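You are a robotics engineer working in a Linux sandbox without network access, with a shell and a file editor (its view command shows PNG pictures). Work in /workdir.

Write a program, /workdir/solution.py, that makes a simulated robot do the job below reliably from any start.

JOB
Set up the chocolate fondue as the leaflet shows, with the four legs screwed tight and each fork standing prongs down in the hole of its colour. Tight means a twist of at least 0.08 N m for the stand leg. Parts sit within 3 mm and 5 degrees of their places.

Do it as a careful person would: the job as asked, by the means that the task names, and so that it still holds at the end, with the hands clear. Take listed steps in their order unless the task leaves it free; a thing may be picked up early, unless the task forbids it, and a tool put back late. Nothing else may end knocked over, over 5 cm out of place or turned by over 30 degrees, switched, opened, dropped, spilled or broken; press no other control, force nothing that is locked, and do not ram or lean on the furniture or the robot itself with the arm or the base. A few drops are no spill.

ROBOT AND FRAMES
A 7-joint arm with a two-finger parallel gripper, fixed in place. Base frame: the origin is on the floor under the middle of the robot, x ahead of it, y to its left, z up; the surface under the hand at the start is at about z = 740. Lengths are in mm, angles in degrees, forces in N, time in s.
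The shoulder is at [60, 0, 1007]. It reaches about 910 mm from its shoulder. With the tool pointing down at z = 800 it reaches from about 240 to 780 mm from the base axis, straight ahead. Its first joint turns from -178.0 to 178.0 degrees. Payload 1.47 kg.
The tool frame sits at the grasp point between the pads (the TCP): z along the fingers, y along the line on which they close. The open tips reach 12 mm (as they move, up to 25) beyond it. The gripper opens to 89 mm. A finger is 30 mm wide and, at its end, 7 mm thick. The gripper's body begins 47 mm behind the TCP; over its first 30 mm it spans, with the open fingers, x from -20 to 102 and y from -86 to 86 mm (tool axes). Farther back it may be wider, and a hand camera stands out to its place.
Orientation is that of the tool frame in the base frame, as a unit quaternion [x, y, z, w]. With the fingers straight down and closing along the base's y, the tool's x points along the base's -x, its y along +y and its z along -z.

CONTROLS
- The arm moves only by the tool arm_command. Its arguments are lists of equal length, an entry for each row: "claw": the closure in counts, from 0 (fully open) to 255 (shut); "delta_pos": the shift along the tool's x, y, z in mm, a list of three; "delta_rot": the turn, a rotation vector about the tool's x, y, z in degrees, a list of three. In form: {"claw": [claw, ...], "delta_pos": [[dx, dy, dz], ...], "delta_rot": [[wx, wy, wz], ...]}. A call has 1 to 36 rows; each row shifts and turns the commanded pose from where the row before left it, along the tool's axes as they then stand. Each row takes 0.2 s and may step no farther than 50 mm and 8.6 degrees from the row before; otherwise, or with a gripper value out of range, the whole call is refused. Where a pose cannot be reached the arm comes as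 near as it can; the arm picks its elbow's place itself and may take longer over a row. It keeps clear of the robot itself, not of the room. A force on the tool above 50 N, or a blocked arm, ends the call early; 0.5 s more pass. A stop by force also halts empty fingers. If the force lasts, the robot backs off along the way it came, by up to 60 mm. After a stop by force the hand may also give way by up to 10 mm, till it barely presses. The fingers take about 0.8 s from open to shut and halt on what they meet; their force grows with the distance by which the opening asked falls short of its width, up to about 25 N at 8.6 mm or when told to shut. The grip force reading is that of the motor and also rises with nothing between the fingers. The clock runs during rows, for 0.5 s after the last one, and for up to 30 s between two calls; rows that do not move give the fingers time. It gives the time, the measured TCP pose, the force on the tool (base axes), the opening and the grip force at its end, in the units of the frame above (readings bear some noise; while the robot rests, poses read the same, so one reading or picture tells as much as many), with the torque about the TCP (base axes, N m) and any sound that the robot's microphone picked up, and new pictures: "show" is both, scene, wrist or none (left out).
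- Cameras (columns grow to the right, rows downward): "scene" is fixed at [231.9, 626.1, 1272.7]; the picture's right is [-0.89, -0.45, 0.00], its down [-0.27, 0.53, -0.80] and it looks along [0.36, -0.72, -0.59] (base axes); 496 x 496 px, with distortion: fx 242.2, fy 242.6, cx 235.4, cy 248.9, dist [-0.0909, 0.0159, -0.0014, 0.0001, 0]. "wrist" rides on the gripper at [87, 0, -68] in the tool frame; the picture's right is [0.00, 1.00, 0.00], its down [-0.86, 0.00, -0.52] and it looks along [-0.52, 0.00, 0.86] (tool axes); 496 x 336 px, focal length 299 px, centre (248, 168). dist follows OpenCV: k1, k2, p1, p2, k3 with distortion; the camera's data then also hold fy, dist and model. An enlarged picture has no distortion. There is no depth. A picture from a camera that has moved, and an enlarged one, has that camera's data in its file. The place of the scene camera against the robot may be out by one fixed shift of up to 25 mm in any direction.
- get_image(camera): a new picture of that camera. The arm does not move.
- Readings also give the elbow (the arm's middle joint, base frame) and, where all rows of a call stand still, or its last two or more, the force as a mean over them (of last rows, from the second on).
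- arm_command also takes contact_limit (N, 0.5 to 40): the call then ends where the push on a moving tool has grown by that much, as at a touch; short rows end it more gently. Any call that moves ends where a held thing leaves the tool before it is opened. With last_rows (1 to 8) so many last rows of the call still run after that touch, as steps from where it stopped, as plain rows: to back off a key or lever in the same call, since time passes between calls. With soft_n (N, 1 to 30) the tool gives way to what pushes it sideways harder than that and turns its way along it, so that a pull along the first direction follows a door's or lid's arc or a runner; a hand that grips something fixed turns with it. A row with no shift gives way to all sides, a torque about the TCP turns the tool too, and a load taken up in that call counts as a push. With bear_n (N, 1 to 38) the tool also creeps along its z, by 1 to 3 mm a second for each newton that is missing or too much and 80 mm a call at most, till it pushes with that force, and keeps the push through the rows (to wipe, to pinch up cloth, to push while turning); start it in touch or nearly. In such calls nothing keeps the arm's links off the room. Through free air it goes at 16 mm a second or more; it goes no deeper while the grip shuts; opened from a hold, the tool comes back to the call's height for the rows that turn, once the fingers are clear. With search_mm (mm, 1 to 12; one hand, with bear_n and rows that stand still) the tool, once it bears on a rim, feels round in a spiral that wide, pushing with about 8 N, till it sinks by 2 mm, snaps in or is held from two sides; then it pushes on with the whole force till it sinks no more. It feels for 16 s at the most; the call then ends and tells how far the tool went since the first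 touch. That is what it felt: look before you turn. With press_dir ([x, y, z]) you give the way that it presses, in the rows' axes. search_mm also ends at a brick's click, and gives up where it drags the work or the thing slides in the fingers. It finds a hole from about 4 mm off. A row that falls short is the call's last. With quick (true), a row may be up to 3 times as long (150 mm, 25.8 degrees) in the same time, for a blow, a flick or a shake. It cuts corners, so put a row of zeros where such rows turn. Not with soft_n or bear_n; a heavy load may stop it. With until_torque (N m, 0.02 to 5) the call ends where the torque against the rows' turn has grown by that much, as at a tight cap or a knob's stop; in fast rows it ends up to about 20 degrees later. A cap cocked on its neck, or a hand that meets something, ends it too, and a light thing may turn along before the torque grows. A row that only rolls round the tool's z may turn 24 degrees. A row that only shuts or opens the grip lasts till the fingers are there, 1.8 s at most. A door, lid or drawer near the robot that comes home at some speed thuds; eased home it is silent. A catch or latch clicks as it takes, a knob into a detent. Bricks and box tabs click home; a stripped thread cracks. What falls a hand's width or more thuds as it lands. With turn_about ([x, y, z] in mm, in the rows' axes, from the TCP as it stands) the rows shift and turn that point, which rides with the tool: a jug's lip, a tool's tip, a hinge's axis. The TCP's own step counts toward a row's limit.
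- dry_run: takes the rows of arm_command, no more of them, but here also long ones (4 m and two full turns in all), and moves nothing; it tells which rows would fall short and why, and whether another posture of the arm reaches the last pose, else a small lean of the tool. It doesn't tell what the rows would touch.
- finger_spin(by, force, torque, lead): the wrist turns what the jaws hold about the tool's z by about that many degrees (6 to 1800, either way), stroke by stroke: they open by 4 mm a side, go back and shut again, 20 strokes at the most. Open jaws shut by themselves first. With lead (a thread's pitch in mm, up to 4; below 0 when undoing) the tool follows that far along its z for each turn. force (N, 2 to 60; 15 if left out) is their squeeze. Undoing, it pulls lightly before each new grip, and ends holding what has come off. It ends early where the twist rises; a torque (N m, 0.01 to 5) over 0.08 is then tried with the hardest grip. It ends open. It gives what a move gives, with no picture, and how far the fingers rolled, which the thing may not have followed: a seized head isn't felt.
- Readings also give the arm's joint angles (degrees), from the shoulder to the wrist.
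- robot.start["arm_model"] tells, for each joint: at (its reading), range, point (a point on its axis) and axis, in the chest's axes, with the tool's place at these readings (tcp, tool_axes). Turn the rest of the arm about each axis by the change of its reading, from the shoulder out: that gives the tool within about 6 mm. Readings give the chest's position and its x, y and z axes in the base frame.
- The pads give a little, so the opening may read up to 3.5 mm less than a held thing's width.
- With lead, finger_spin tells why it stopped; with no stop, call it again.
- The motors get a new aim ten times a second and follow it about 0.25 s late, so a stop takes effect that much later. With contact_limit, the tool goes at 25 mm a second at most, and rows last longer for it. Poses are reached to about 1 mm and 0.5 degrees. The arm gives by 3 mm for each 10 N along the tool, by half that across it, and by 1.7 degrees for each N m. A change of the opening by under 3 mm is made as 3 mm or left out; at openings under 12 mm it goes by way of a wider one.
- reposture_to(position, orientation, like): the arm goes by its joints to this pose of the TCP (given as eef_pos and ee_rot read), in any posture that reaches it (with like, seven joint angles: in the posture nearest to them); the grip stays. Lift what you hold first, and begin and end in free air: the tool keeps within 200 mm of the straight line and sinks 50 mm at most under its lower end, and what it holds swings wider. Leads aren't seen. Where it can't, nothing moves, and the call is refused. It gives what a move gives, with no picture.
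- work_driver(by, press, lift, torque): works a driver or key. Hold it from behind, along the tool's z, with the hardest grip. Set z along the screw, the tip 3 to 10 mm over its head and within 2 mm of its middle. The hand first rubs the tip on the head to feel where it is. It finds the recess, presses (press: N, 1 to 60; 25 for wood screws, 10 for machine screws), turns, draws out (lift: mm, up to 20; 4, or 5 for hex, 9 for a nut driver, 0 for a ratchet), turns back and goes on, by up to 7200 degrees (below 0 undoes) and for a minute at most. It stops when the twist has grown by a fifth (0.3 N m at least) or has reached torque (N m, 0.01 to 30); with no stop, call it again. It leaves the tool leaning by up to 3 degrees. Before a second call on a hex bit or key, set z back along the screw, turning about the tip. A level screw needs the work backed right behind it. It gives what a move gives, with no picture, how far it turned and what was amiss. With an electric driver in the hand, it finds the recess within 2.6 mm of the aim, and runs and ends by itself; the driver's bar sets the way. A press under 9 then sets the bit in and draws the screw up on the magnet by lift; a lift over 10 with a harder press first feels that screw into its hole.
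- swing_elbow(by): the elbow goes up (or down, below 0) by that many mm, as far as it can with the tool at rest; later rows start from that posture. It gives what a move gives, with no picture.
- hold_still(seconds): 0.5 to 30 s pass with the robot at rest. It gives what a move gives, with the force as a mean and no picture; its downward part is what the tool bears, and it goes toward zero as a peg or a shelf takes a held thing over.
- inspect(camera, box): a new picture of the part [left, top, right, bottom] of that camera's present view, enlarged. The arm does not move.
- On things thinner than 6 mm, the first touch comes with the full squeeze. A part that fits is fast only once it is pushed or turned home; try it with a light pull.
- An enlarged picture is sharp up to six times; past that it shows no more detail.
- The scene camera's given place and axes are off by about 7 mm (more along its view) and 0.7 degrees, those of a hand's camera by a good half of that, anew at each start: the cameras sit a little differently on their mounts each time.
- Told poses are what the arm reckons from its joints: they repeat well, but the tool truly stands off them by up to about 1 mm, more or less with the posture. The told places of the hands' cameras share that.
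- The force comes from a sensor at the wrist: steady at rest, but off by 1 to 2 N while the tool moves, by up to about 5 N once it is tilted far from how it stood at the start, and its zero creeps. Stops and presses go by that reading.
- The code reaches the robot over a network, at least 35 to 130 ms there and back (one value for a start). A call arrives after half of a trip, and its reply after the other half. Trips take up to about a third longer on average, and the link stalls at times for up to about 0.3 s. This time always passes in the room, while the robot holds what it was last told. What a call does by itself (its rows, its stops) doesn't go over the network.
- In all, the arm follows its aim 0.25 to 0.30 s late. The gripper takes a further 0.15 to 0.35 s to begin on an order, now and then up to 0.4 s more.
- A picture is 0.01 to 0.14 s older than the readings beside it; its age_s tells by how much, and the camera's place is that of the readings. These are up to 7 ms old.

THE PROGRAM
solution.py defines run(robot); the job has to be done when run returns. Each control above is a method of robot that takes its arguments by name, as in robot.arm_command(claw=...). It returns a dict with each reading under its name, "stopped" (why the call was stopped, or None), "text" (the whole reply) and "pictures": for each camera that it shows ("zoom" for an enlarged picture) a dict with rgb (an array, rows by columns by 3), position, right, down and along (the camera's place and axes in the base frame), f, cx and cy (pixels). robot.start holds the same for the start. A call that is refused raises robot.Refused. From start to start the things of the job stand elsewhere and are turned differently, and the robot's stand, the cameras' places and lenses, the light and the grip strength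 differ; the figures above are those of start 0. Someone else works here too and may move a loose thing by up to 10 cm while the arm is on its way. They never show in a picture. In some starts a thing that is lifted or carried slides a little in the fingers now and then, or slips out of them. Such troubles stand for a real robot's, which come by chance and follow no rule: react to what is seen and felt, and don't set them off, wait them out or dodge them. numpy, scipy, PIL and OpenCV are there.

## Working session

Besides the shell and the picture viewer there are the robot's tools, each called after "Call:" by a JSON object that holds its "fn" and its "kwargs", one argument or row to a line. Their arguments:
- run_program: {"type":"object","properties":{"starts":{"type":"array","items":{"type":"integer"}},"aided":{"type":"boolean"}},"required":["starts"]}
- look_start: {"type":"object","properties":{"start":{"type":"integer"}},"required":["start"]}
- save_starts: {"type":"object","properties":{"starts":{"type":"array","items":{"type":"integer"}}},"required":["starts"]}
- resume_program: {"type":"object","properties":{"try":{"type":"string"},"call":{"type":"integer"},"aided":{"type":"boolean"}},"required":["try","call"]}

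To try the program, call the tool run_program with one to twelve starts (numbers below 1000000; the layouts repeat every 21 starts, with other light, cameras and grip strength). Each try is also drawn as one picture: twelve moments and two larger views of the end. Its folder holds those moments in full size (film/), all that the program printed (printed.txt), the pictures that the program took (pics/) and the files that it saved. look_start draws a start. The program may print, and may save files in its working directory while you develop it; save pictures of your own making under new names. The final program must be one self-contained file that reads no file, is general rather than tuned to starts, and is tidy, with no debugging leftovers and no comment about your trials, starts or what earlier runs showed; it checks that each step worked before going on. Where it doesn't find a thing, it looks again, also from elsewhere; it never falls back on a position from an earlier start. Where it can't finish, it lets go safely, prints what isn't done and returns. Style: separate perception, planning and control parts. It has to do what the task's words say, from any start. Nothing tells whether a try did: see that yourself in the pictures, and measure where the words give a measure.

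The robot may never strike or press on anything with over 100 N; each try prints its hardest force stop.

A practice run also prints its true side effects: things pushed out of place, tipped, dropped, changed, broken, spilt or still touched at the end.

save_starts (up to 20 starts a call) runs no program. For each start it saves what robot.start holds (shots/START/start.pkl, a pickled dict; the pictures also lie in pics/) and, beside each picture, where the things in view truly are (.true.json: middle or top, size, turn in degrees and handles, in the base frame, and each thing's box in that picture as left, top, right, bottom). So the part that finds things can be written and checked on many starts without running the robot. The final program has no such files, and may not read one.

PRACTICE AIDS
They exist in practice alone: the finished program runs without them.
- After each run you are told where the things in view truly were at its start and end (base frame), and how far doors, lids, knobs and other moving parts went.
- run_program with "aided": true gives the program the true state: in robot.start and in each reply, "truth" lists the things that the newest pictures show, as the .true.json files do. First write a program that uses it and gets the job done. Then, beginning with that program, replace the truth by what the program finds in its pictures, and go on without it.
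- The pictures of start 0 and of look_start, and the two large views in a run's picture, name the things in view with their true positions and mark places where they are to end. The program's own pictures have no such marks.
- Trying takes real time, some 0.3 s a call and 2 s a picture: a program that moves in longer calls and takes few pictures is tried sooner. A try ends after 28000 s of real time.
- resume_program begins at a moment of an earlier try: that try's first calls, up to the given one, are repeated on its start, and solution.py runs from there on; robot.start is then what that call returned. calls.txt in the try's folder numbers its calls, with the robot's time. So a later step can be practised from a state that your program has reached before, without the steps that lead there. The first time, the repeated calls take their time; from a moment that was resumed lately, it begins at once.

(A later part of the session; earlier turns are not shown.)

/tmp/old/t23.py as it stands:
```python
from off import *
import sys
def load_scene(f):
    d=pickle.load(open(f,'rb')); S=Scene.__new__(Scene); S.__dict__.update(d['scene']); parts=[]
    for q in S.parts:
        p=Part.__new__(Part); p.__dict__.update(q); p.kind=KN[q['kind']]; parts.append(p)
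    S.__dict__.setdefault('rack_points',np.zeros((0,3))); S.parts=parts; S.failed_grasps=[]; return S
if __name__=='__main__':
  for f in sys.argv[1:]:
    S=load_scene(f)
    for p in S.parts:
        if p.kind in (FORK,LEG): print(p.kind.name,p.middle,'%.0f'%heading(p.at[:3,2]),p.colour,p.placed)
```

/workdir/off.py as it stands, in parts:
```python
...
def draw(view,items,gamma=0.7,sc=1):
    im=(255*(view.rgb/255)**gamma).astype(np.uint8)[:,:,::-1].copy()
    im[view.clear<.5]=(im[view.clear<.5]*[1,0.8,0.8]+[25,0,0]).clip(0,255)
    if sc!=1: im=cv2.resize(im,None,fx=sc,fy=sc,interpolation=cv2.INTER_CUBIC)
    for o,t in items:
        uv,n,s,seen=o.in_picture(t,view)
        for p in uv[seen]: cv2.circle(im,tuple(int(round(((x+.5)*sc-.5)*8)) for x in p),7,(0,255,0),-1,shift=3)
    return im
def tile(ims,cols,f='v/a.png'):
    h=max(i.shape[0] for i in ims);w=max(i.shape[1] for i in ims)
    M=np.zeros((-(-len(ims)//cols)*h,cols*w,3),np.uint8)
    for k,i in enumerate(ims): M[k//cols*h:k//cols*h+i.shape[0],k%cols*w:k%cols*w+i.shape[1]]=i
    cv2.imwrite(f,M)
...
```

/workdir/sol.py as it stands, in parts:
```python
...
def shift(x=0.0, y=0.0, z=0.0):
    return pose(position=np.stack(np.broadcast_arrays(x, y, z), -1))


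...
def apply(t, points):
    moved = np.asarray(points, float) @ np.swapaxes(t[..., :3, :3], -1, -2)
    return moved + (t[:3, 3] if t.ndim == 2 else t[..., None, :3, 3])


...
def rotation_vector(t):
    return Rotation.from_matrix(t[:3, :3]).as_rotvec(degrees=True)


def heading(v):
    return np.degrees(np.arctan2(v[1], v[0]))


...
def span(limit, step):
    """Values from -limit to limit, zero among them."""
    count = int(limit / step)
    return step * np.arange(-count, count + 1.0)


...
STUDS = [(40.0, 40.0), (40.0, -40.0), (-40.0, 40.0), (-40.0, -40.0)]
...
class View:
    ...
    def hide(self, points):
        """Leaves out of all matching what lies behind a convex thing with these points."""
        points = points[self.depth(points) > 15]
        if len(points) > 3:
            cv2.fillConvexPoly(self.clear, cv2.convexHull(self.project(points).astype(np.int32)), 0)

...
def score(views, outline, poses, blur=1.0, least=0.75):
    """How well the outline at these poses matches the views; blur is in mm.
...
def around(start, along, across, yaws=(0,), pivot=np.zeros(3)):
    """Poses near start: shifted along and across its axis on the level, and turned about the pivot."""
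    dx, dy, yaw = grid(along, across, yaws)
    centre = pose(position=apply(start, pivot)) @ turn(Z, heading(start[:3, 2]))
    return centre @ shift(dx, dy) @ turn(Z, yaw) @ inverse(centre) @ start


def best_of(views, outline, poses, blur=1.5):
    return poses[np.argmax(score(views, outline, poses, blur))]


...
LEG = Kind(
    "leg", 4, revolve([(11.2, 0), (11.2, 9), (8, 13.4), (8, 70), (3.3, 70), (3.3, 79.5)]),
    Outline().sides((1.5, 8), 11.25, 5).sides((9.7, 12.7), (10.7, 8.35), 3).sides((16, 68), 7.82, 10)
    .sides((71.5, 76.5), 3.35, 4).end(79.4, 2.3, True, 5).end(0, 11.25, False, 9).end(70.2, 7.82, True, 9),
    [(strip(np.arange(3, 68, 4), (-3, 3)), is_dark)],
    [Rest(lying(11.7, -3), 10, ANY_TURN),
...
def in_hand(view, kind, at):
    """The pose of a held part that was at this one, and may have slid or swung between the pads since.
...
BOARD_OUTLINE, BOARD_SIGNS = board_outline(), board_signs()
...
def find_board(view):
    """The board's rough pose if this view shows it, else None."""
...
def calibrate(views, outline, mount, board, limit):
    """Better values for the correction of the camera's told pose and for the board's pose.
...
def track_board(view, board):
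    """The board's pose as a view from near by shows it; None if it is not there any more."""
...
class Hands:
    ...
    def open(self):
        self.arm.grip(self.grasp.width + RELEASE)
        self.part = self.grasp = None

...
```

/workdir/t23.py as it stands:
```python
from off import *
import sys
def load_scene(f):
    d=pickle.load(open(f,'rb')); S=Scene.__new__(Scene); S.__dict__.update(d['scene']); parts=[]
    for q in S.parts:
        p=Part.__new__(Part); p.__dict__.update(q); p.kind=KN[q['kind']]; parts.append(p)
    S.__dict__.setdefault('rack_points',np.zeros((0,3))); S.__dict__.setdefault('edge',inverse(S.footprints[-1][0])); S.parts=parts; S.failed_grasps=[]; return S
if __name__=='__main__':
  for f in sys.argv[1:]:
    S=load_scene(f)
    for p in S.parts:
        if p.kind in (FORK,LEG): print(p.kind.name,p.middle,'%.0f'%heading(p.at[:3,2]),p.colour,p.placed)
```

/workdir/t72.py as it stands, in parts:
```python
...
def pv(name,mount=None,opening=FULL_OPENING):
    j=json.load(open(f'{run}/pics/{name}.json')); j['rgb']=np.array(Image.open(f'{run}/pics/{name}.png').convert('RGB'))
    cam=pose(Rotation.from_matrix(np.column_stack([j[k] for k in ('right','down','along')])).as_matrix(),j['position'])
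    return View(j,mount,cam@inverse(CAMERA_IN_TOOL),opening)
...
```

View /workdir/v/a.png

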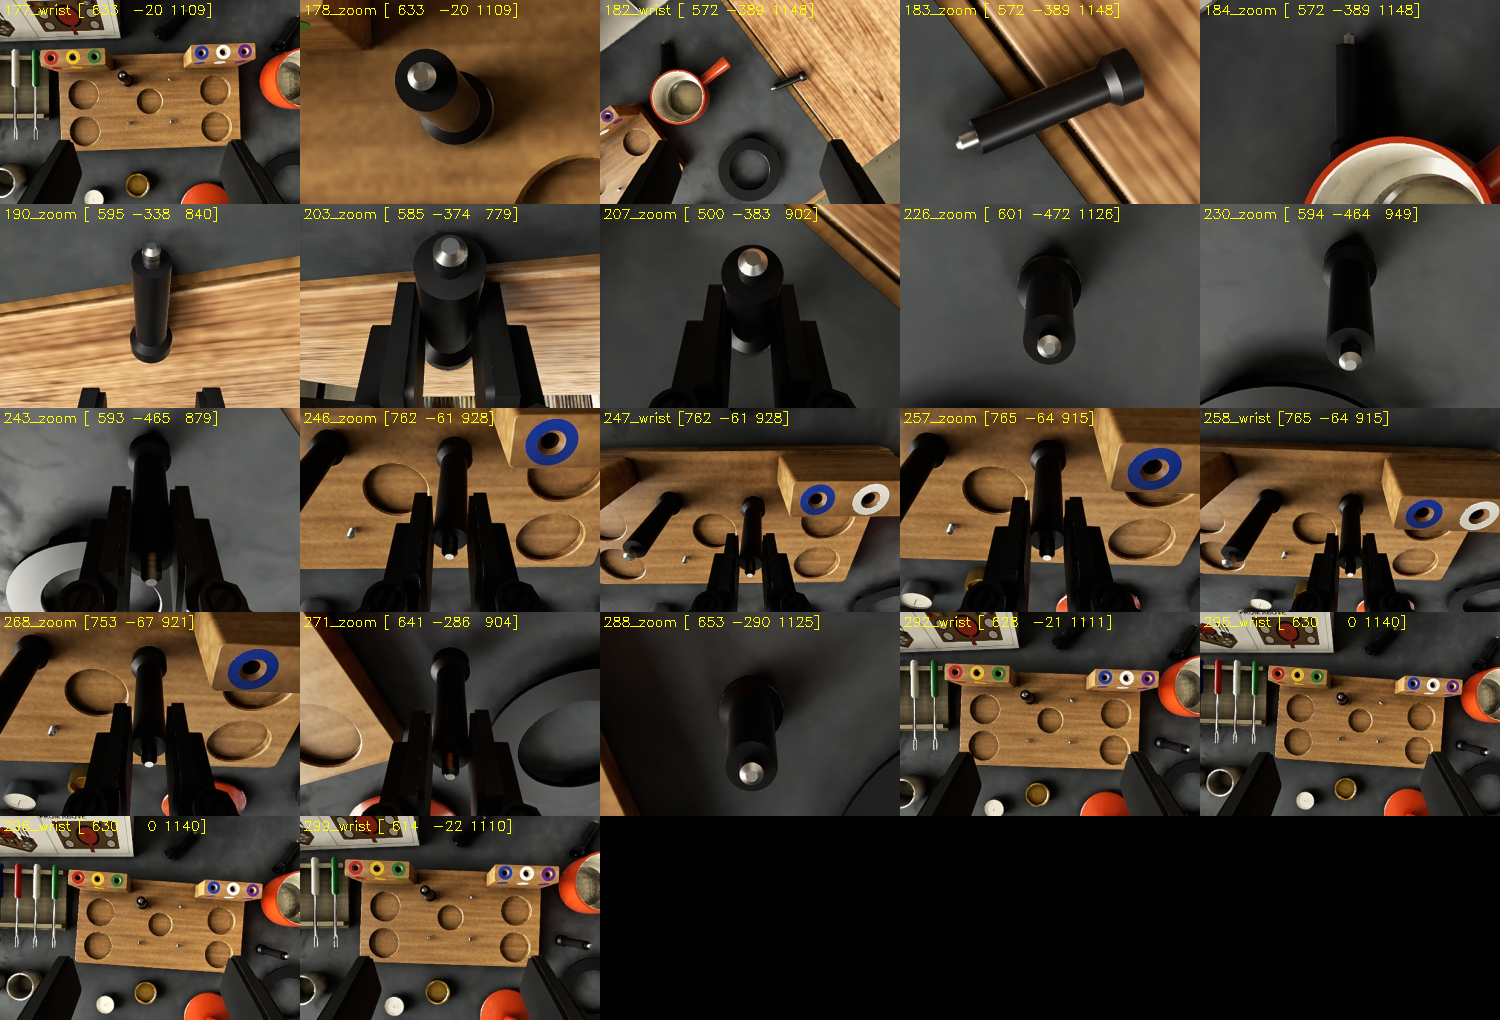

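```bash
cd /workdir && ls runs/030_start189/pics | grep png | sort -n | awk -F_ '$1<=70' | tr '\n' ' '; cat runs/030_start189/pics/246_zoom.json; cat src/40_arm.py
```

```text
000_scene.png 000_wrist.png 004_wrist.png 008_wrist.png 011_wrist.png 013_zoom.png 014_zoom.png 018_wrist.png 019_zoom.png 020_zoom.png 024_wrist.png 028_wrist.png 031_wrist.png 035_wrist.png 039_wrist.png 042_wrist.png 046_wrist.png 050_wrist.png 054_zoom.png 058_zoom.png 062_zoom.png 066_zoom.png 069_zoom.png {"position": [762.2, -61.2, 928.2], "right": [-0.0047, -1.0, -0.0005], "down": [-0.859, 0.0038, 0.5119], "along": [-0.5119, 0.0028, -0.859], "f": 452.0, "cx": 247.2, "cy": 81.7, "age_s": 0.04}

# ======================================================================================
# Control: the arm and the gripper
# ======================================================================================


def claw_for(opening):
    return int(round(255 * (1 - min(opening / FULL_OPENING, 1))))


class Arm:
    """The robot, moved by poses of its tool."""

    def __init__(self, robot):
        self.robot, self.claw = robot, 0
        self.note(robot.start)

    def note(self, reply):
        self.tool = pose(Rotation.from_quat(reply["ee_rot"]).as_matrix(), reply["eef_pos"])
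        self.joints, self.force = np.array(reply["joint angles"]), np.array(reply["wrist_force"])
        self.opening, self.stopped, self.steady = reply["gripper_width"], reply.get("stopped"), False
        return reply

    def rows(self, poses, **options):
        """Sends the tool through these poses, one to a row; False if it was stopped on the way."""
        for first in range(0, len(poses), 36):
            part = poses[first:first + 36]
            part = steps(self.tool, part[0], 45, 8) + part[1:] if len(part) < 30 else part
            moves = [inverse(a) @ b for a, b in zip([self.tool] + part, part)]
            self.note(self.robot.arm_command(
                claw=[self.claw] * len(part), delta_pos=[m[:3, 3].tolist() for m in moves],
                delta_rot=[rotation_vector(m).tolist() for m in moves], **options))
            if self.stopped:
                return False
        return True

    def follow(self, poses):
        if not self.rows(poses):
            raise Trouble(f"the arm was stopped: {self.stopped}")

    def line(self, goal):
        self.follow(steps(self.tool, goal, 12, 6))

    def align(self, goal):
        """Goes to a pose nearby, and takes out what the arm falls short by."""
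        for _ in range(4):
            if is_near(self.tool, goal, 0.45, 0.3):
                return
            self.follow(steps(self.tool, goal, 12, 6) + [goal])
        if np.linalg.norm(self.tool[:3, 3] - goal[:3, 3]) > 3:
            raise Trouble("the arm does not reach its aim")

    def feel(self, goal, pace, force):
        """Goes toward a pose by `pace` mm a row till it meets this force; whether it did."""
        return not self.rows(steps(self.tool, goal, pace, 2), contact_limit=force)

    def grip(self, opening):
        """Drives the fingers to this opening; 0 grips as hard as they can."""
        if claw_for(opening) != self.claw:
            self.claw = claw_for(opening)
            self.rows([self.tool])

    def rest(self):
        if not self.steady:
            self.note(self.robot.hold_still(seconds=0.5))
            self.steady = True

    def settle_in(self, force, width):
        """Bears straight down with this force, and feels round this far for a way in."""
        self.rows([self.tool] * 3, bear_n=force, search_mm=width, press_dir=(-self.tool[2, :3]).tolist())

    def spin(self, angle, torque):
        """Screws what is between the fingers down or, below 0, up; returns how far they rolled."""
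        reply = self.note(self.robot.finger_spin(by=angle, lead=float(np.sign(angle)) * THREAD_PITCH, torque=torque))
        self.claw = claw_for(self.opening)
        return abs(reply["fingers rolled"])

    def reposture(self, target, like):
        try:
            self.note(self.robot.reposture_to(position=target[:3, 3].tolist(), like=like.tolist(),
                                              orientation=Rotation.from_matrix(target[:3, :3]).as_quat().tolist()))
        except self.robot.Refused:
            return False
        if self.stopped:
            raise Trouble(f"the arm was stopped: {self.stopped}")
        return True


class Pilot:
    """Takes the empty hand from place to place without touching anything."""

    HOME = shift(430, 0, ALOFT) @ DOWN

    def __init__(self, arm):
        self.arm = arm

    def go(self, goal, points, posture=None):
        """Goes to the goal, to end in about this posture or else in an easy one."""
        arm, hand = self.arm, hand_boxes(self.arm.opening)
        wanted = easiest_posture(goal) if posture is None else posture
        if wanted is None:
            raise Trouble("a pose is out of reach")
        route = find_route(arm.tool, arm.joints, goal, points, hand)
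        if route is None or (strain(route[1]) > strain(wanted) + 25 if posture is None
                             else np.abs(route[1] - wanted).max() > 20):
            back = find_escape(goal, wanted, points, hand)
            if back:
                self.rise(points)
                self.take_posture(back[0][-1], back[1])
                route = find_route(arm.tool, arm.joints, goal, points, hand)
                if route is None or np.abs(route[1] - wanted).max() > 20:
                    route = back[0][::-1], wanted
        if route is None or track(arm.joints, route[0]) is None:
            raise Trouble("there is no clear way")
        arm.follow(route[0])

    def rise(self, points, load=NO_LOAD):
        """Goes up into free air."""
        arm = self.arm
        way = find_escape(arm.tool, arm.joints, points, np.concatenate([hand_boxes(arm.opening), load]))
        arm.follow(way[0] if way else steps(arm.tool, shift(z=max(ALOFT - arm.tool[2, 3], 0)) @ arm.tool, 15, 6))

    def take_posture(self, tool, joints):
        """Changes the arm's posture: directly, or else by way of easy poses round the robot."""
        here, there = bearing_of(self.arm.tool[:3, 3]), bearing_of(tool[:3, 3])
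        for bearing in (here, (here + there) / 2, there, 0.7 * there, 0.3 * there):
            if self.arm.reposture(tool, joints):
                return
            home = turn(Z, bearing) @ self.HOME
            self.arm.reposture(home, easiest_posture(home))
        raise Trouble("the arm can't change its posture")
```

```bash
cd /workdir && cat > t79.py <<'E'
import t72
from t72 import *
t72.run=run='runs/030_start189'
board=find_board(pv('008_wrist'))
wide=[pv(n+'_wrist') for n in ('008','011','018')]; enl=[pv(n+'_zoom') for n in ('013','014','019','020','054','058','062')]
views=[pv(n+'_wrist') for n in ('024','028','031','035','039','042','046','050')]
mount,board=calibrate(wide+views[1:3],BOARD_OUTLINE,np.eye(4),board,12)
for v in views+wide+enl: v.mount(mount)
mount,board=calibrate(wide+views+enl,BOARD_SIGNS,mount,board,6)
print(board[:3,3],heading(board[:3,0]),mount[:3,3],rotation_vector(mount))
pickle.dump((mount,board),open('m189.pkl','wb'))
v=pv('177_wrist',mount); board=track_board(v,board); print('177',board[:3,3],heading(board[:3,0]))
ims=[]
for z,w in (('246_zoom','247_wrist'),('257_zoom','258_wrist'),('268_zoom',None)):
    v=pv(z,mount,14.5); tool=v.tool
    # leg along the tool's axis, anywhere along it
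    cands=np.array([shift(*tool[:2,3],tool[2,3]-d) for d in np.arange(60,95,1.)])
    at=best_of([v],LEG.on_end,cands,1.2); at=in_hand(v,LEG,at)
    print(z,'tool',tool[:3,3],'leg',at[:3,3],at[:3,2],'%.2f'%score([v],LEG.on_end,at,.8,least=.3))
    items=[(LEG.on_end,at)]
    if w:
        u=pv(w,mount,14.5); u.hide(apply(at,LEG.surface)[::3]); b0=board
        board=track_board(u,board); print(w,board[:3,3],heading(board[:3,0]),'stud',apply(board,np.r_[STUDS[1],30]),score([u],BOARD_SIGNS,board,1.0,least=0))
        wide_=best_of([u],BOARD_SIGNS,around(b0,span(20,1),span(10,1),span(5,.5)),1.0); print('   free',wide_[:3,3],heading(wide_[:3,0]),'stud',apply(wide_,np.r_[STUDS[1],30]),score([u],BOARD_SIGNS,wide_,1.0,least=0))
        ims+= [draw(v,items,sc=1.4),draw(u,items+[(BOARD_SIGNS,board)],sc=1.4)]
tile(ims,2)
E
python3 t79.py
```

```text
[634.09 -19.73 740.  ] -0.03873272732948623 [-0.57 -0.17  1.17] [-0.07  0.13  0.18]
177 [633.35 -19.81 740.  ] 0.11649345970770161
246_zoom tool [676.1  -60.76 860.29] leg [676.09 -63.3  778.41] [0.   0.01 1.  ] 0.34
247_wrist [633.45 -20.11 740.  ] 0.06936569654432388 stud [673.5  -60.06 770.  ] 0.5614918021789974
   free [633.35 -19.81 740.  ] 0.11649345970770161 stud [673.43 -59.72 770.  ] 0.5265374044204817
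257_zoom tool [673.17 -62.95 854.62] leg [668.52 -62.6  772.78] [ 0.07 -0.    1.  ] 0.46
258_wrist [628.11 -21.18 740.  ] 0.03012925813687117 stud [668.13 -61.16 770.  ] 0.3222486071327906
   free [625.45 -21.11 740.  ] -1.9306343034556763 stud [664.08 -62.43 770.  ] 0.539725544264492
268_zoom tool [661.76 -64.48 860.89] leg [656.21 -64.38 778.05] [0.07 0.   1.  ] 0.48
```

View /workdir/v/a.png

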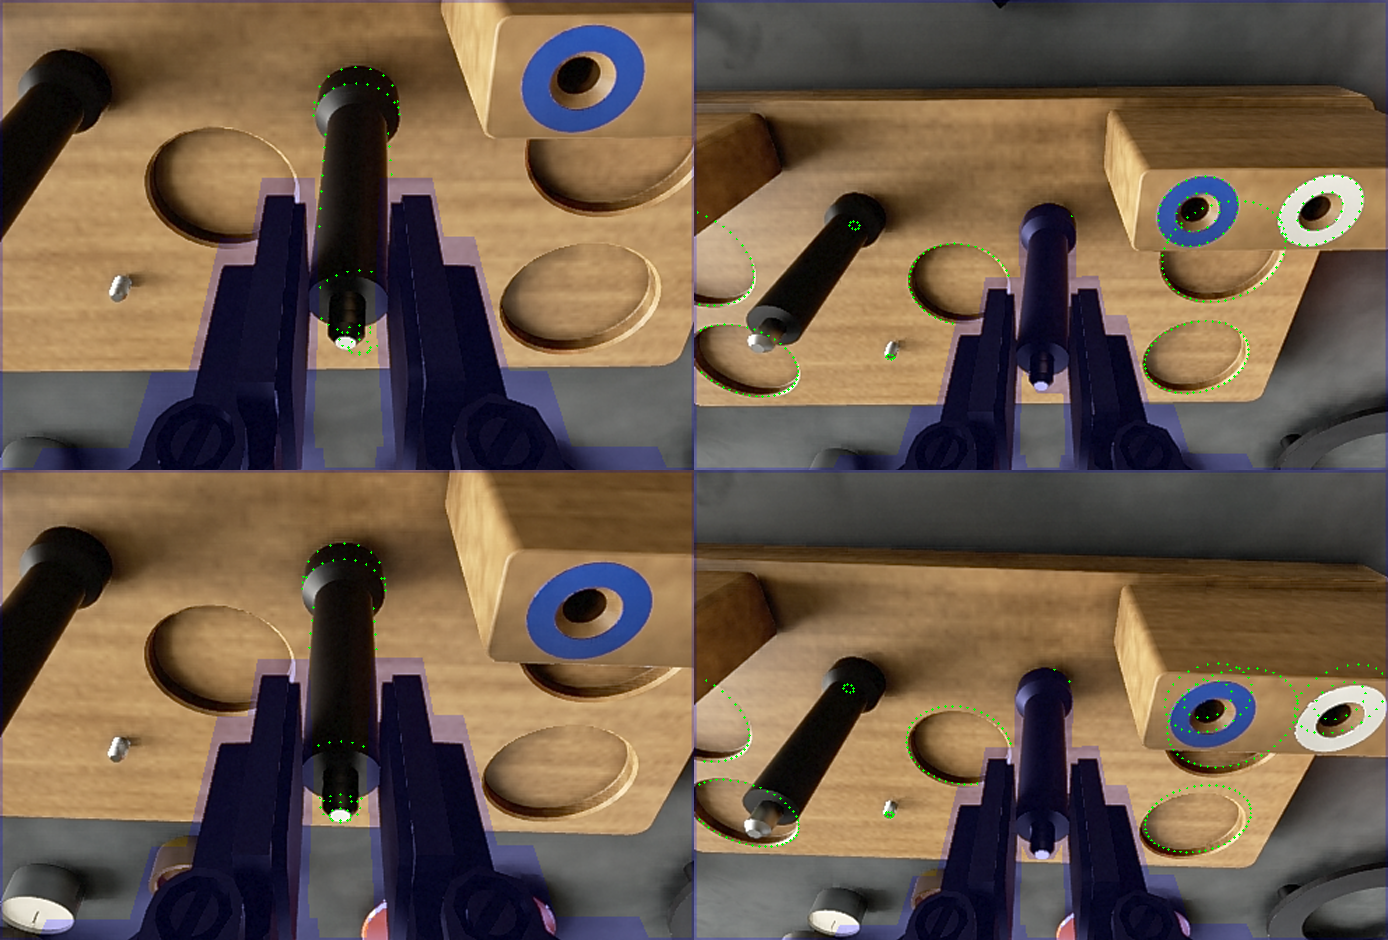

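```bash
cd /workdir && cat dev.py | head -90; grep -h -i "settle\|search" runs/028_*/printed.txt | head -40
```

```text
import pickle, time, os, traceback
np.set_printoptions(precision=1, suppress=True, linewidth=200)
LOG = open('log.txt', 'a')
class Spy:
    def __init__(s, robot):
        s.r = robot; s.start = robot.start; s.Refused = robot.Refused; s.n = 0; s.last = robot.start; s.truth = {}
    def __getattr__(s, name):
        def call(**k):
            s.n += 1
            try: rep = getattr(s.r, name)(**k)
            except s.Refused as e:
                log('REFUSED', name, str(e)[:200]); raise
            if 'eef_pos' in rep: s.last = rep
            if 'truth' in rep: s.truth = rep['truth']
            st = rep.get('stopped')
            if name not in ('arm_command', 'get_image', 'inspect', 'hold_still', 'reposture_to') or (st and 'by as much' not in st) or 'bear_n' in k or 'sound' in rep['text']:
                log('   >', name, {a: b for a, b in k.items() if a not in ('claw', 'delta_pos', 'delta_rot', 'press_dir', 'like', 'orientation', 'position')}, '|', brief(rep))
            return rep
        return call
def brief(rep):
    skip = ('wrist_force', 'joints allow', 'clock', 'eef_pos', 'ee_rot', 'joint angles', 'elbow', 'chest', 'grasp_force')
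    return ' ; '.join(l for l in rep['text'].split('\n') if l and not l.startswith(skip))[:520]
SPY = None
def log(*a):
    print('%4d %6.1f' % (SPY.n + BASE[0], SPY.last['clock']), *a, file=LOG, flush=True)
def six(t): return np.r_[t[:3, 3], rotation_vector(t)]
NV = [0]
def keep(view, tag, items=()):
    NV[0] += 1; f = 'v%03d_%s' % (NV[0], tag); st = dict(view.__dict__); st['fields'] = {}
    st['rgb'] = view.rgb.astype(np.uint8); del st['tone']; st['clear'] = view.clear > .5
    pickle.dump(dict(view=st, items=[(n, t) for n, t in items], truth=SPY.truth), open(f + '.pkl', 'wb'))
    return f[:4]
LASTV = [None]
def true_near(p, r=25):
    c = [t for t in SPY.truth if np.linalg.norm(np.array(t['centre'][:2]) - p[:2]) < r and 'board' not in t['name']] if SPY.truth else []
    return ' '.join('T[%s %s y%s t%s]' % (t['name'][-6:], np.array(t['centre']) - p, t.get('yaw'), t.get('tilt')) for t in c)
KN = {k.name: k for k in KINDS}
BASE = [0]
def save_state(job, name):
    eyes = job.eyes; arm = eyes.arm; arm.rows([arm.tool], show='wrist'); S = eyes.scene
    pickle.dump(dict(mount=eyes.mount, claw=arm.claw, left=job.left, scene={**S.__dict__, 'parts': [{**p.__dict__, 'kind': p.kind.name} for p in S.parts]}), open('s%d.state' % (SPY.n + BASE[0]), 'wb'))
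    log('STATE', name)
def load_state(job, run, call):
    eyes = job.eyes; d = pickle.load(open('/workdir/runs/%s/s%d.state' % (run, call), 'rb')); S = Scene.__new__(Scene); S.__dict__.update(d['scene']); parts = []
    for q in S.parts:
        p = Part.__new__(Part); p.__dict__.update(q); p.kind = KN[q['kind']]; parts.append(p)
    S.parts = parts; S.failed_grasps = []; eyes.scene = S; eyes.mount = d['mount']; eyes.lens.mount(d['mount']); eyes.arm.claw = d['claw']; BASE[0] = call; job.left = d['left']
def desc(pl):
    if pl is None: return 'NONE'
    g = pl.grasp; z = g.hold[:3, 2]; t = pl.target @ g.hold
    return 'c%d w%d h%d ln%d sk%d cam%+d tilt%d' % (pl.cost, g.width, apply(g.hold, 25 * Z)[2], round(-np.degrees(np.arcsin(np.clip(z[2], -1, 1)))), rotation_vector(g.skew)[0], np.sign(g.hold[2, 0]), angle_between(t[:3, 2], -Z))
def safely(f, *a, **k):
    try: f(*a, **k)
    except Exception: log('HOOKBUG', traceback.format_exc()[-200:].replace('\n', ' '))
def hook(cls, name, after=None, before=None):
    f = getattr(cls, name) if cls else globals()[name]
    def g(*a, **k):
        if before: safely(before, *a, **k)
        r = f(*a, **k)
        if after: safely(after, r, *a, **k)
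        return r
    if cls: setattr(cls, name, g)
    else: globals()[name] = g
def yawd(a, b): i = 2 - 2 * upright(b); return wrap(heading(a[:3, i]) - heading(b[:3, i]))
hook(Eyes, 'take', lambda r, s, p: LASTV.__setitem__(0, r))
def _m(r, s, part, limit, least=-1):
    at = part.at if r is None else r; v = LASTV[0]
    log('measure', part.kind.name, 'NO' if r is None else 'ok', '%.2f L%.2f' % (score([v], part.kind.outline_at(at), at, .6), likeness([v], part.kind, at)), 'B' * int(part.floor > TABLE), apply(at, part.kind.middle), 'moved', (at - part.at)[:3, 3], '%.1f' % yawd(at, part.at), keep(v, 'loc', [(part.kind.name, at)]))
hook(Eyes, 'measure', _m)
hook(Eyes, 'view_from_above', lambda r, s, *a: log('above', r.eye, keep(r, 'above', [(p.kind.name, p.at) for p in s.scene.parts])) if s.scene else None)
hook(Eyes, 'start', lambda r, s: log('board', six(s.scene.board), 'mount', six(s.mount), [(k.name, s.scene.lacks(k)) for k in KINDS if s.scene.lacks(k)]))
def _pd(p): return '%s tilt%d %s%s' % (p.middle, angle_between(p.at[:3, 2], Z), 'A' * int(p.askew), 'B' * int(p.floor > TABLE))
hook(Eyes, 'search', lambda r, s, kind, near=None, colour=None: log('SEARCHED', kind.name, near, _pd(s.scene.parts[-1]) if r else 'NOTHING', 'cpu %d' % time.process_time()))
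hook(None, 'identified', lambda r, vs, k, at, sc: log('examined', k.name, '%.2f' % r[0], _pd(r[1]), [keep(v, 'exam', [(k.name, r[1].at)]) for v in vs], true_near(r[1].middle, 40)))
hook(Eyes, 'without_known', lambda r, s, vs, k: log('searchviews', [keep(v, 'wide', []) for v in vs]) if len(vs) <= 4 and vs[0].f < 310 else None)
hook(Arm, 'feel', lambda r, s, goal, pace, force: log('met', (s.tool - goal)[:3, 3], s.force) if r and force == 5 else None)
hook(Planner, 'carry_low', lambda r, *a: None if r else log('NO LOW ROUTE'))
hook(Arm, 'reposture', lambda r, s, t, like: log('reposture', r, t[:3, 3], (s.joints - like).round()))
hook(None, 'plan_move', lambda r, sc, part, seat: log('plan', part.kind.name, desc(r[0]), 'END' if r[1] else 'table', r[0] and r[0].posture.round(), 'cpu %d' % time.process_time()))
def _rel(v, a, b): return '%s %s' % (v.tool[:3, :3].T @ (apply(a, apply(inverse(b) @ v.tool, 15 * Z)) - apply(v.tool, 15 * Z)), v.tool[:3, :3].T @ rotation_vector(a @ inverse(b)))
hook(None, 'as_gripped', lambda r, v, k, at: log('gripped w%.1f' % v.opening, _rel(v, r, at), '%.2f' % score([v], k.outline_at(r), r, .8, least=.3), keep(v, 'grip', [(k.name, r)])))
hook(None, 'in_hand', lambda r, v, k, at: log('in_hand w%.1f' % v.opening, _rel(v, r, at), '%.2f %.2f' % (score([v], k.outline_at(r), at, .8, least=.3), score([v], k.outline_at(r), r, .8, least=.3)), keep(v, 'held', [(k.name, at), (k.name, r)]), true_near(apply(r, k.middle))))
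hook(None, 'track_board', lambda r, v, b: log('track', 'LOST' if r is None else '%s %.2f s%.2f n%d' % ((r - b)[:2, 3], yawd(r, b), score([v], BOARD_SIGNS, r, 1.0, least=0), BOARD_SIGNS.in_picture(r, v)[3].sum()), keep(v, 'board', [('board', b if r is None else r)])))
hook(None, 'socket_matches', lambda r, v, at: log('ring_turn %.1f %.2f' % (wrap(heading(at[:3, 0]) + best_turn(r)[0], 90), best_turn(r)[1]), keep(v, 'ring', [('ring', at)]), true_near(at[:3, 3])))
hook(None, 'on_seat', lambda r, vs, k, at: len(vs) == 2 and log('on_seat', k.name, (r[0] - at)[:3, 3], rotation_vector(r[0] @ inverse(at)), '%.2f' % r[1], [keep(v, 'seat', [(k.name, r[0])]) for v in vs], true_near(apply(at, k.middle), 8)))
hook(None, 'under_lid', lambda r, v, at: log('under_lid', (r - at)[:2, 3], '%.2f' % score([v], POT_MOUTH, r, .8, least=.1), POT_MOUTH.in_picture(r, v)[3].sum()))
hook(Hands, 'lower', lambda r, s, *a: log('lowered %.1f' % r, 'touch' if s.arm.stopped else 'FREE', s.arm.joints.round()))
_z = [0]
def _b(s, *a): _z[0] = s.tool
hook(Arm, 'settle_in', lambda r, s, *a: log('settled', (s.tool - _z[0])[:3, 3]), _b)
```

```bash
cd /workdir && for f in runs/02[1-8]_*/log.txt; do grep -H -B6 -A2 "settled" $f | grep -E "in_hand|lowered|settled|bear_n" | cut -c1-330; done | head -80; echo; for f in runs/02[1-8]_*/log.txt; do grep -c "finger_spin" $f; done | paste -sd+ | bc
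```

```text
runs/021_start108/log.txt- 392  919.5 in_hand w16.0 [-0.  -0.1  0.4] [-0.2  0.  -0. ] 0.44 0.46 v064 
runs/021_start108/log.txt- 403  932.2 lowered 2.5 touch [ 11.  24.   5. 107.  -3.  48.   5.]
runs/021_start108/log.txt- 404  937.5    > arm_command {'bear_n': 5, 'search_mm': 4} | mean force: [-0.61, 0.52, 3.65] ; ft_torque: [-0.06, -0.04, 0.0] ; gripper_width: 16.0 ; the tool went since the first touch: [-0.8, -0.4, -2.4] ; stopped in row 3: it sank and bears again, or is held from two sides; the commanded pose is now 
runs/021_start108/log.txt: 404  937.5 settled [-0.6 -0.3 -2.6]
runs/021_start108/log.txt- 686 1478.8 in_hand w26.9 [-0.   0.5  2.2] [ 0. -0. -0.] 0.44 0.48 v121 T[holder [ -0.5   1.1 -95.4] y-164.0 t0] T[ light [ -0.5   2.1 -87.4] y-83.0 t0] T[t ring [ 0.5  0.1 -0.4] y89.0 t3]
runs/021_start108/log.txt- 691 1486.0 lowered 3.3 touch [ -3.  32.  19.  92. -12.  58.   7.]
runs/021_start108/log.txt- 692 1495.3    > arm_command {'bear_n': 5, 'search_mm': 4} | mean force: [-1.21, 0.4, 1.59] ; ft_torque: [-0.28, -0.18, 0.01] ; gripper_width: 26.9 ; the tool went since the first touch: [-1.1, -1.3, -4.2] ; stopped in row 3: it sank and bears again, or is held from two sides; the commanded pose is now 
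runs/021_start108/log.txt: 692 1495.3 settled [-0.7 -1.1 -4.7]
runs/021_start108/log.txt- 728 1541.7 in_hand w8.1 [-1.4 -0.2  4.3] [-0.1  2.1 -0. ] 0.41 0.69 v131 T[ue pot [ 2.   2.  -0.3] y-94.0 t3]
runs/021_start108/log.txt- 735 1550.0 lowered 10.8 touch [12. 32. 14. 83. -7. 67. 14.]
runs/021_start108/log.txt- 736 1553.9    > arm_command {'bear_n': 5, 'search_mm': 4} | mean force: [-2.08, -0.21, 0.13] ; ft_torque: [0.0, -0.14, 0.02] ; gripper_width: 8.1 ; the tool went since the first touch: [-0.1, -0.4, -11.6] ; stopped in row 3: it sank and bears again, or is held from two sides; the commanded pose is now 
runs/021_start108/log.txt: 736 1553.9 settled [ -0.5  -0.3 -11.9]
runs/021_start108/log.txt- 770 1598.3 in_hand w25.5 [1.9 0.  1. ] [ 0.  -1.8 -0. ] 0.48 0.72 v139 T[holder [  -1.8   -1.3 -161.1] y-164.0 t0] T[ light [  -1.8   -0.3 -153.1] y-83.0 t0] T[t ring [ -1.8  -1.3 -86.1] y88.0 t0] T[ot lid [ 1.2 -0.3 -0.1] y-155.0 t2]
runs/021_start108/log.txt- 781 1610.9 lowered 3.7 touch [24. 26. -6. 88.  3. 65.  4.]
runs/021_start108/log.txt- 782 1619.5    > arm_command {'bear_n': 5, 'search_mm': 4} | mean force: [-1.16, -0.08, 3.57] ; ft_torque: [-0.12, 0.01, 0.01] ; gripper_width: 25.5 ; the tool went since the first touch: [-3.9, -4.1, 1.0] ; stopped in row 3: it sank and bears again, or is held from two sides; the commanded pose is now 
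runs/021_start108/log.txt: 782 1619.5 settled [-3.8 -4.  -2.5]
runs/021_start108/log.txt- 814 1653.7 in_hand w25.5 [-0.  -0.   0.5] [ 0.  0. -0.] 0.69 0.71 v151 T[holder [  -0.2   -1.  -161.9] y-164.0 t0] T[ light [  -0.2   -0.  -153.9] y-83.0 t0] T[t ring [ -0.2  -2.  -86.9] y88.0 t0] T[ot lid [ 0.8 -0.   0.1] y-153.0 t0]
runs/021_start108/log.txt- 823 1664.2 lowered 6.2 touch [21. 27. -4. 85.  2. 68.  3.]
runs/021_start108/log.txt- 824 1667.3    > arm_command {'bear_n': 5, 'search_mm': 4} | mean force: [-1.51, -0.52, 2.15] ; ft_torque: [-0.08, 0.06, 0.01] ; gripper_width: 25.5 ; the tool went since the first touch: [-1.1, -0.3, -5.8] ; stopped in row 3: it sank and bears again, or is held from two sides; the commanded pose is now
runs/021_start108/log.txt: 824 1667.3 settled [-1.1 -0.1 -6. ]
runs/021_start108/log.txt-1096 2051.8 in_hand w12.0 [-0.3  0.5 -0. ] [-0.   0.   0.2] 0.30 0.45 v204 T[e fork [ 1.3  6.2 -0.4] y-19.0 t4]
runs/021_start108/log.txt-1106 2063.3 lowered 60.8 touch [ -13.   59.   -6.   68.   90.  108. -128.]
runs/021_start108/log.txt-1107 2075.5    > arm_command {'bear_n': 5, 'search_mm': 4} | mean force: [0.2, 0.63, 4.15] ; ft_torque: [0.05, -0.03, 0.05] ; gripper_width: 0.0 ; the tool went since the first touch: [-3.4, -3.9, -5.1] ; heard: thud, thud ; stopped in row 3: the held thing left the tool; the commanded pose is now the m
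runs/021_start108/log.txt:1107 2075.5 settled [-3.7 -4.  -5.3]
runs/021_start109/log.txt- 544 1295.3 in_hand w46.4 [-0.   0.5 -0. ] [-0.  0.  0.] 0.71 0.77 v095 T[holder [0.1 1.6 0.1] y-130.0 t0]
runs/021_start109/log.txt- 548 1301.1 lowered 3.7 touch [ 31.  37.  13.  97. -10.  48.   4.]
runs/021_start109/log.txt- 549 1307.5    > arm_command {'bear_n': 5, 'search_mm': 4} | mean force: [-0.49, -0.72, 3.17] ; ft_torque: [0.07, 0.05, 0.02] ; gripper_width: 46.4 ; the tool went since the first touch: [-1.4, -1.6, -3.4] ; stopped in row 3: it sank and bears again, or is held from two sides; the commanded pose is now 
runs/021_start109/log.txt: 549 1307.5 settled [-1.1 -1.4 -3.1]
runs/021_start109/log.txt- 599 1382.6 in_hand w37.5 [-0.   0.1  1.3] [ 0.   3.4 -0. ] 0.46 0.80 v108 T[holder [ -2.8  -0.2 -30. ] y-129.0 t0] T[ light [-0.8  0.8  2. ] y-121.0 t0]
runs/021_start109/log.txt- 607 1392.8 lowered 7.0 touch [ 27.  38.  19.  91. -14.  56.   6.]
runs/021_start109/log.txt- 608 1410.7    > arm_command {'bear_n': 5, 'search_mm': 4} | mean force: [-0.59, -0.28, 4.44] ; ft_torque: [-0.03, 0.1, 0.0] ; gripper_width: 37.5 ; the tool went since the first touch: [-0.5, -2.5, -1.0]
runs/021_start109/log.txt: 608 1410.7 settled [ 0.2 -2.1 -8. ]
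runs/021_start109/log.txt- 820 1773.0 in_hand w54.3 [-0.  -0.1  0.6] [-0. -0. -0.] 0.53 0.76 v160 T[g dish [-1.2  2.7  0.2] y114.0 t0]
runs/021_start109/log.txt- 827 1781.9 lowered 4.1 touch [ 68.  28. -13. 109.   9.  43. -26.]
runs/021_start109/log.txt- 828 1787.4    > arm_command {'bear_n': 5, 'search_mm': 4} | mean force: [-0.99, -2.08, 3.68] ; ft_torque: [0.06, -0.04, 0.0] ; gripper_width: 54.3 ; the tool went since the first touch: [-0.8, -2.7, -1.4] ; stopped in row 3: it sank and bears again, or is held from two sides; the commanded pose is now 
runs/021_start109/log.txt: 828 1787.4 settled [-1.1 -3.7 -4. ]
runs/021_start109/log.txt-1199 2419.6 in_hand w26.7 [-0.   0.3 -0.7] [ 0. -0.  0.] 0.47 0.65 v230 T[holder [ -0.7   0.8 -98. ] y-125.0 t0] T[ light [  0.3   0.8 -90. ] y-118.0 t0] T[t ring [-0.7  1.8  0. ] y-43.0 t0]
runs/021_start109/log.txt-1210 2432.6 lowered 9.2 touch [ 41.  21.  -3. 107.   1.  52.  53.]
runs/021_start109/log.txt-1211 2437.5    > arm_command {'bear_n': 5, 'search_mm': 4} | mean force: [-1.43, 0.41, 1.48] ; ft_torque: [-0.09, 0.05, 0.0] ; gripper_width: 26.7 ; the tool went since the first touch: [-2.7, 0.4, -8.1] ; stopped in row 3: it sank and bears again, or is held from two sides; the commanded pose is now th
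runs/021_start109/log.txt:1211 2437.5 settled [-2.6  0.4 -8. ]
runs/021_start109/log.txt-1244 2487.5 in_hand w8.4 [-0.3  0.6  2. ] [0.2 0.  0. ] 0.19 0.42 v238 T[ue pot [2.  0.5 2.6] y-42.0 t0]
runs/021_start109/log.txt-1252 2498.0 lowered 9.6 touch [ 55.  38. -14.  76.   1.  67.  88.]
runs/021_start109/log.txt-1253 2501.9    > arm_command {'bear_n': 5, 'search_mm': 4} | mean force: [-1.84, -0.3, 0.26] ; ft_torque: [0.23, -0.17, 0.0] ; gripper_width: 8.1 ; the tool went since the first touch: [-0.1, -0.2, -11.7] ; stopped in row 3: it sank and bears again, or is held from two sides; the commanded pose is now t
runs/021_start109/log.txt:1253 2501.9 settled [ -0.2  -0.6 -12. ]
runs/021_start109/log.txt-1300 2562.6 in_hand w8.1 [-0.   0.1  0. ] [-0.3  0.  -0. ] 0.39 0.47 v253 T[ue pot [ 2.7 -3.8 -0.9] y-33.0 t1]
runs/021_start109/log.txt-1309 2574.1 lowered 11.7 touch [ 47.  28. -12.  91.   7.  62. -12.]
runs/021_start109/log.txt-1310 2577.5    > arm_command {'bear_n': 5, 'search_mm': 4} | mean force: [0.31, -0.28, -0.27] ; ft_torque: [0.11, -0.06, 0.03] ; gripper_width: 8.1 ; the tool went since the first touch: [1.4, 0.8, -10.2] ; stopped in row 3: it sank and bears again, or is held from two sides; the commanded pose is now t
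runs/021_start109/log.txt:1310 2577.5 settled [  1.4   1.  -10.2]
runs/021_start112/log.txt- 497 1234.9 in_hand w37.7 [ 0.  -0.3 -0.1] [ 0.  0. -0.] 0.64 0.67 v077 T[holder [ -1.6   1.1 -30.4] y-82.0 t0] T[ light [-1.6  1.1  0.6] y-85.0 t0]
runs/021_start112/log.txt- 508 1248.2 lowered 7.6 touch [ 9. 35. -0. 96.  0. 49.  9.]
runs/021_start112/log.txt- 509 1251.8    > arm_command {'bear_n': 5, 'search_mm': 4} | mean force: [-2.07, 1.0, 4.88] ; ft_torque: [-0.2, -0.05, 0.02] ; gripper_width: 37.7 ; the tool went since the first touch: [-0.9, -0.2, -7.4] ; stopped in row 3: it sank and bears again, or is held from two sides; the commanded pose is now t
runs/021_start112/log.txt: 509 1251.8 settled [-0.3 -0.1 -7.5]
runs/021_start112/log.txt- 745 1648.9 in_hand w54.8 [ 0.  -0.1  1.3] [-0.  0. -0.] 0.32 0.53 v137 T[g dish [0.  4.5 1. ] y20.0 t0]
runs/021_start112/log.txt- 752 1658.2 lowered 3.8 touch [  3.  27.  -7. 111.   5.  43. -52.]
runs/021_start112/log.txt- 753 1668.5    > arm_command {'bear_n': 5, 'search_mm': 4} | mean force: [-1.72, 0.03, 5.97] ; ft_torque: [-0.21, -0.09, -0.01] ; gripper_width: 54.8 ; the tool went since the first touch: [-1.3, -3.0, -5.0] ; stopped in row 3: it sank and bears again, or is held from two sides; the commanded pose is no
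runs/021_start112/log.txt: 753 1668.5 settled [-1.3 -3.  -5.3]
runs/021_start112/log.txt- 786 1716.7 in_hand w11.5 [-0.9 -0.5 -0.1] [-0.  -0.   0.2] 0.43 0.57 v146 T[e fork [-0.8 -0.  -2. ] y-125.0 t0]
runs/021_start112/log.txt- 795 1728.2 lowered 59.4 touch [ 66.  56. -42.  89. -75.  66. 135.]
runs/021_start112/log.txt- 796 1736.1    > arm_command {'bear_n': 5, 'search_mm': 4} | mean force: [-0.56, 1.49, 2.78] ; ft_torque: [0.22, 0.21, -0.04] ; gripper_width: 11.5 ; the tool went since the first touch: [-1.5, 0.7, -58.1] ; stopped in row 3: it sank and bears again, or is held from two sides; the commanded pose is now 
runs/021_start112/log.txt: 796 1736.1 settled [ -1.6   0.5 -58.3]
runs/021_start112/log.txt- 830 1792.2 in_hand w11.8 [-0.4  0.7 -0. ] [-0.  -0.   0.2] 0.22 0.41 v153 T[e fork [ 0.1  1.3 -2.3] y-51.0 t0]
runs/021_start112/log.txt- 836 1800.3 lowered 59.5 touch [ -54.   43.   42.  109.   98.   60. -153.]
runs/021_start112/log.txt- 837 1825.1    > arm_command {'bear_n': 5, 'search_mm': 4} | mean force: [-2.08, 2.33, 5.34] ; ft_torque: [-0.18, 0.44, -0.16] ; gripper_width: 11.8 ; the tool went since the first touch: [1.6, 4.2, -1.0]
runs/021_start112/log.txt: 837 1825.1 settled [  1.3   4.1 -58.9]
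runs/021_start112/log.txt- 873 1884.0 in_hand w11.8 [-1.  1. -0.] [-0.  -0.   0.1] 0.26 0.54 v161 T[e fork [-0.3  1.5 -0.4] y-36.0 t1]
runs/021_start112/log.txt- 883 1896.6 lowered 60.4 touch [ -25.   38.    1.  100.   99.   81. -139.]
runs/021_start112/log.txt- 884 1906.3    > arm_command {'bear_n': 5, 'search_mm': 4} | mean force: [-0.93, 1.21, 4.01] ; ft_torque: [-0.23, 0.17, -0.16] ; gripper_width: 11.8 ; the tool went since the first touch: [-2.3, -1.8, -59.9] ; stopped in row 3: it sank and bears again, or is held from two sides; the commanded pose is no
runs/021_start112/log.txt: 884 1906.3 settled [ -2.6  -2.2 -60.3]
runs/021_start112/log.txt- 932 2013.8 in_hand w11.5 [-6.1  0.6  2.3] [-0.   2.4  0.1] 0.28 0.54 v172 T[e fork [-2.1 -1.6  3.2] y-48.0 t0]
runs/021_start112/log.txt- 938 2021.7 lowered 56.0 touch [ -49.   46.   27.   95.   84.   74. -138.]
runs/021_start112/log.txt- 939 2039.1    > arm_command {'bear_n': 5, 'search_mm': 4} | mean force: [-0.84, 1.34, 6.48] ; ft_torque: [-0.16, 0.1, -0.18] ; gripper_width: 11.8 ; the tool went since the first touch: [-1.1, -0.2, -1.8]
runs/021_start112/log.txt: 939 2039.1 settled [-1.   0.4 -1.3]
runs/021_start112/log.txt- 942 2041.3 in_hand w11.5 [ 3.1 -0.3  0.2] [-0.  -1.1  0.2] 0.29 0.58 v173 T[e fork [-1.3 -1.1  1.8] y-46.0 t4]
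runs/021_start112/log.txt- 951 2053.1 lowered 57.5 touch [ -49.   47.   28.   95.   86.   74. -140.]
runs/021_start112/log.txt- 952 2070.4    > arm_command {'bear_n': 5, 'search_mm': 4} | mean force: [-0.57, 1.32, 6.47] ; ft_torque: [-0.08, 0.05, -0.21] ; gripper_width: 11.5 ; the tool went since the first touch: [0.2, 1.0, -2.5]
runs/021_start112/log.txt: 952 2070.4 settled [-0.4 -0.1 -2.3]
runs/021_start112/log.txt- 955 2072.6 in_hand w11.5 [3.2 0.1 0.3] [-0.  -0.2  0.1] 0.37 0.58 v174 T[e fork [-1.5 -1.4  0.9] y-47.0 t5]
runs/021_start112/log.txt- 965 2085.6 lowered 58.5 touch [ -50.   47.   27.   95.   85.   75. -140.]
runs/021_start112/log.txt- 966 2102.9    > arm_command {'bear_n': 5, 'search_mm': 4} | mean force: [-0.64, 1.49, 6.5] ; ft_torque: [-0.17, 0.08, -0.23] ; gripper_width: 11.5 ; the tool went since the first touch: [-1.6, -0.3, -2.4]
runs/021_start112/log.txt: 966 2102.9 settled [-1.4 -0.3 -2.5]
bash: bc: command not found
```

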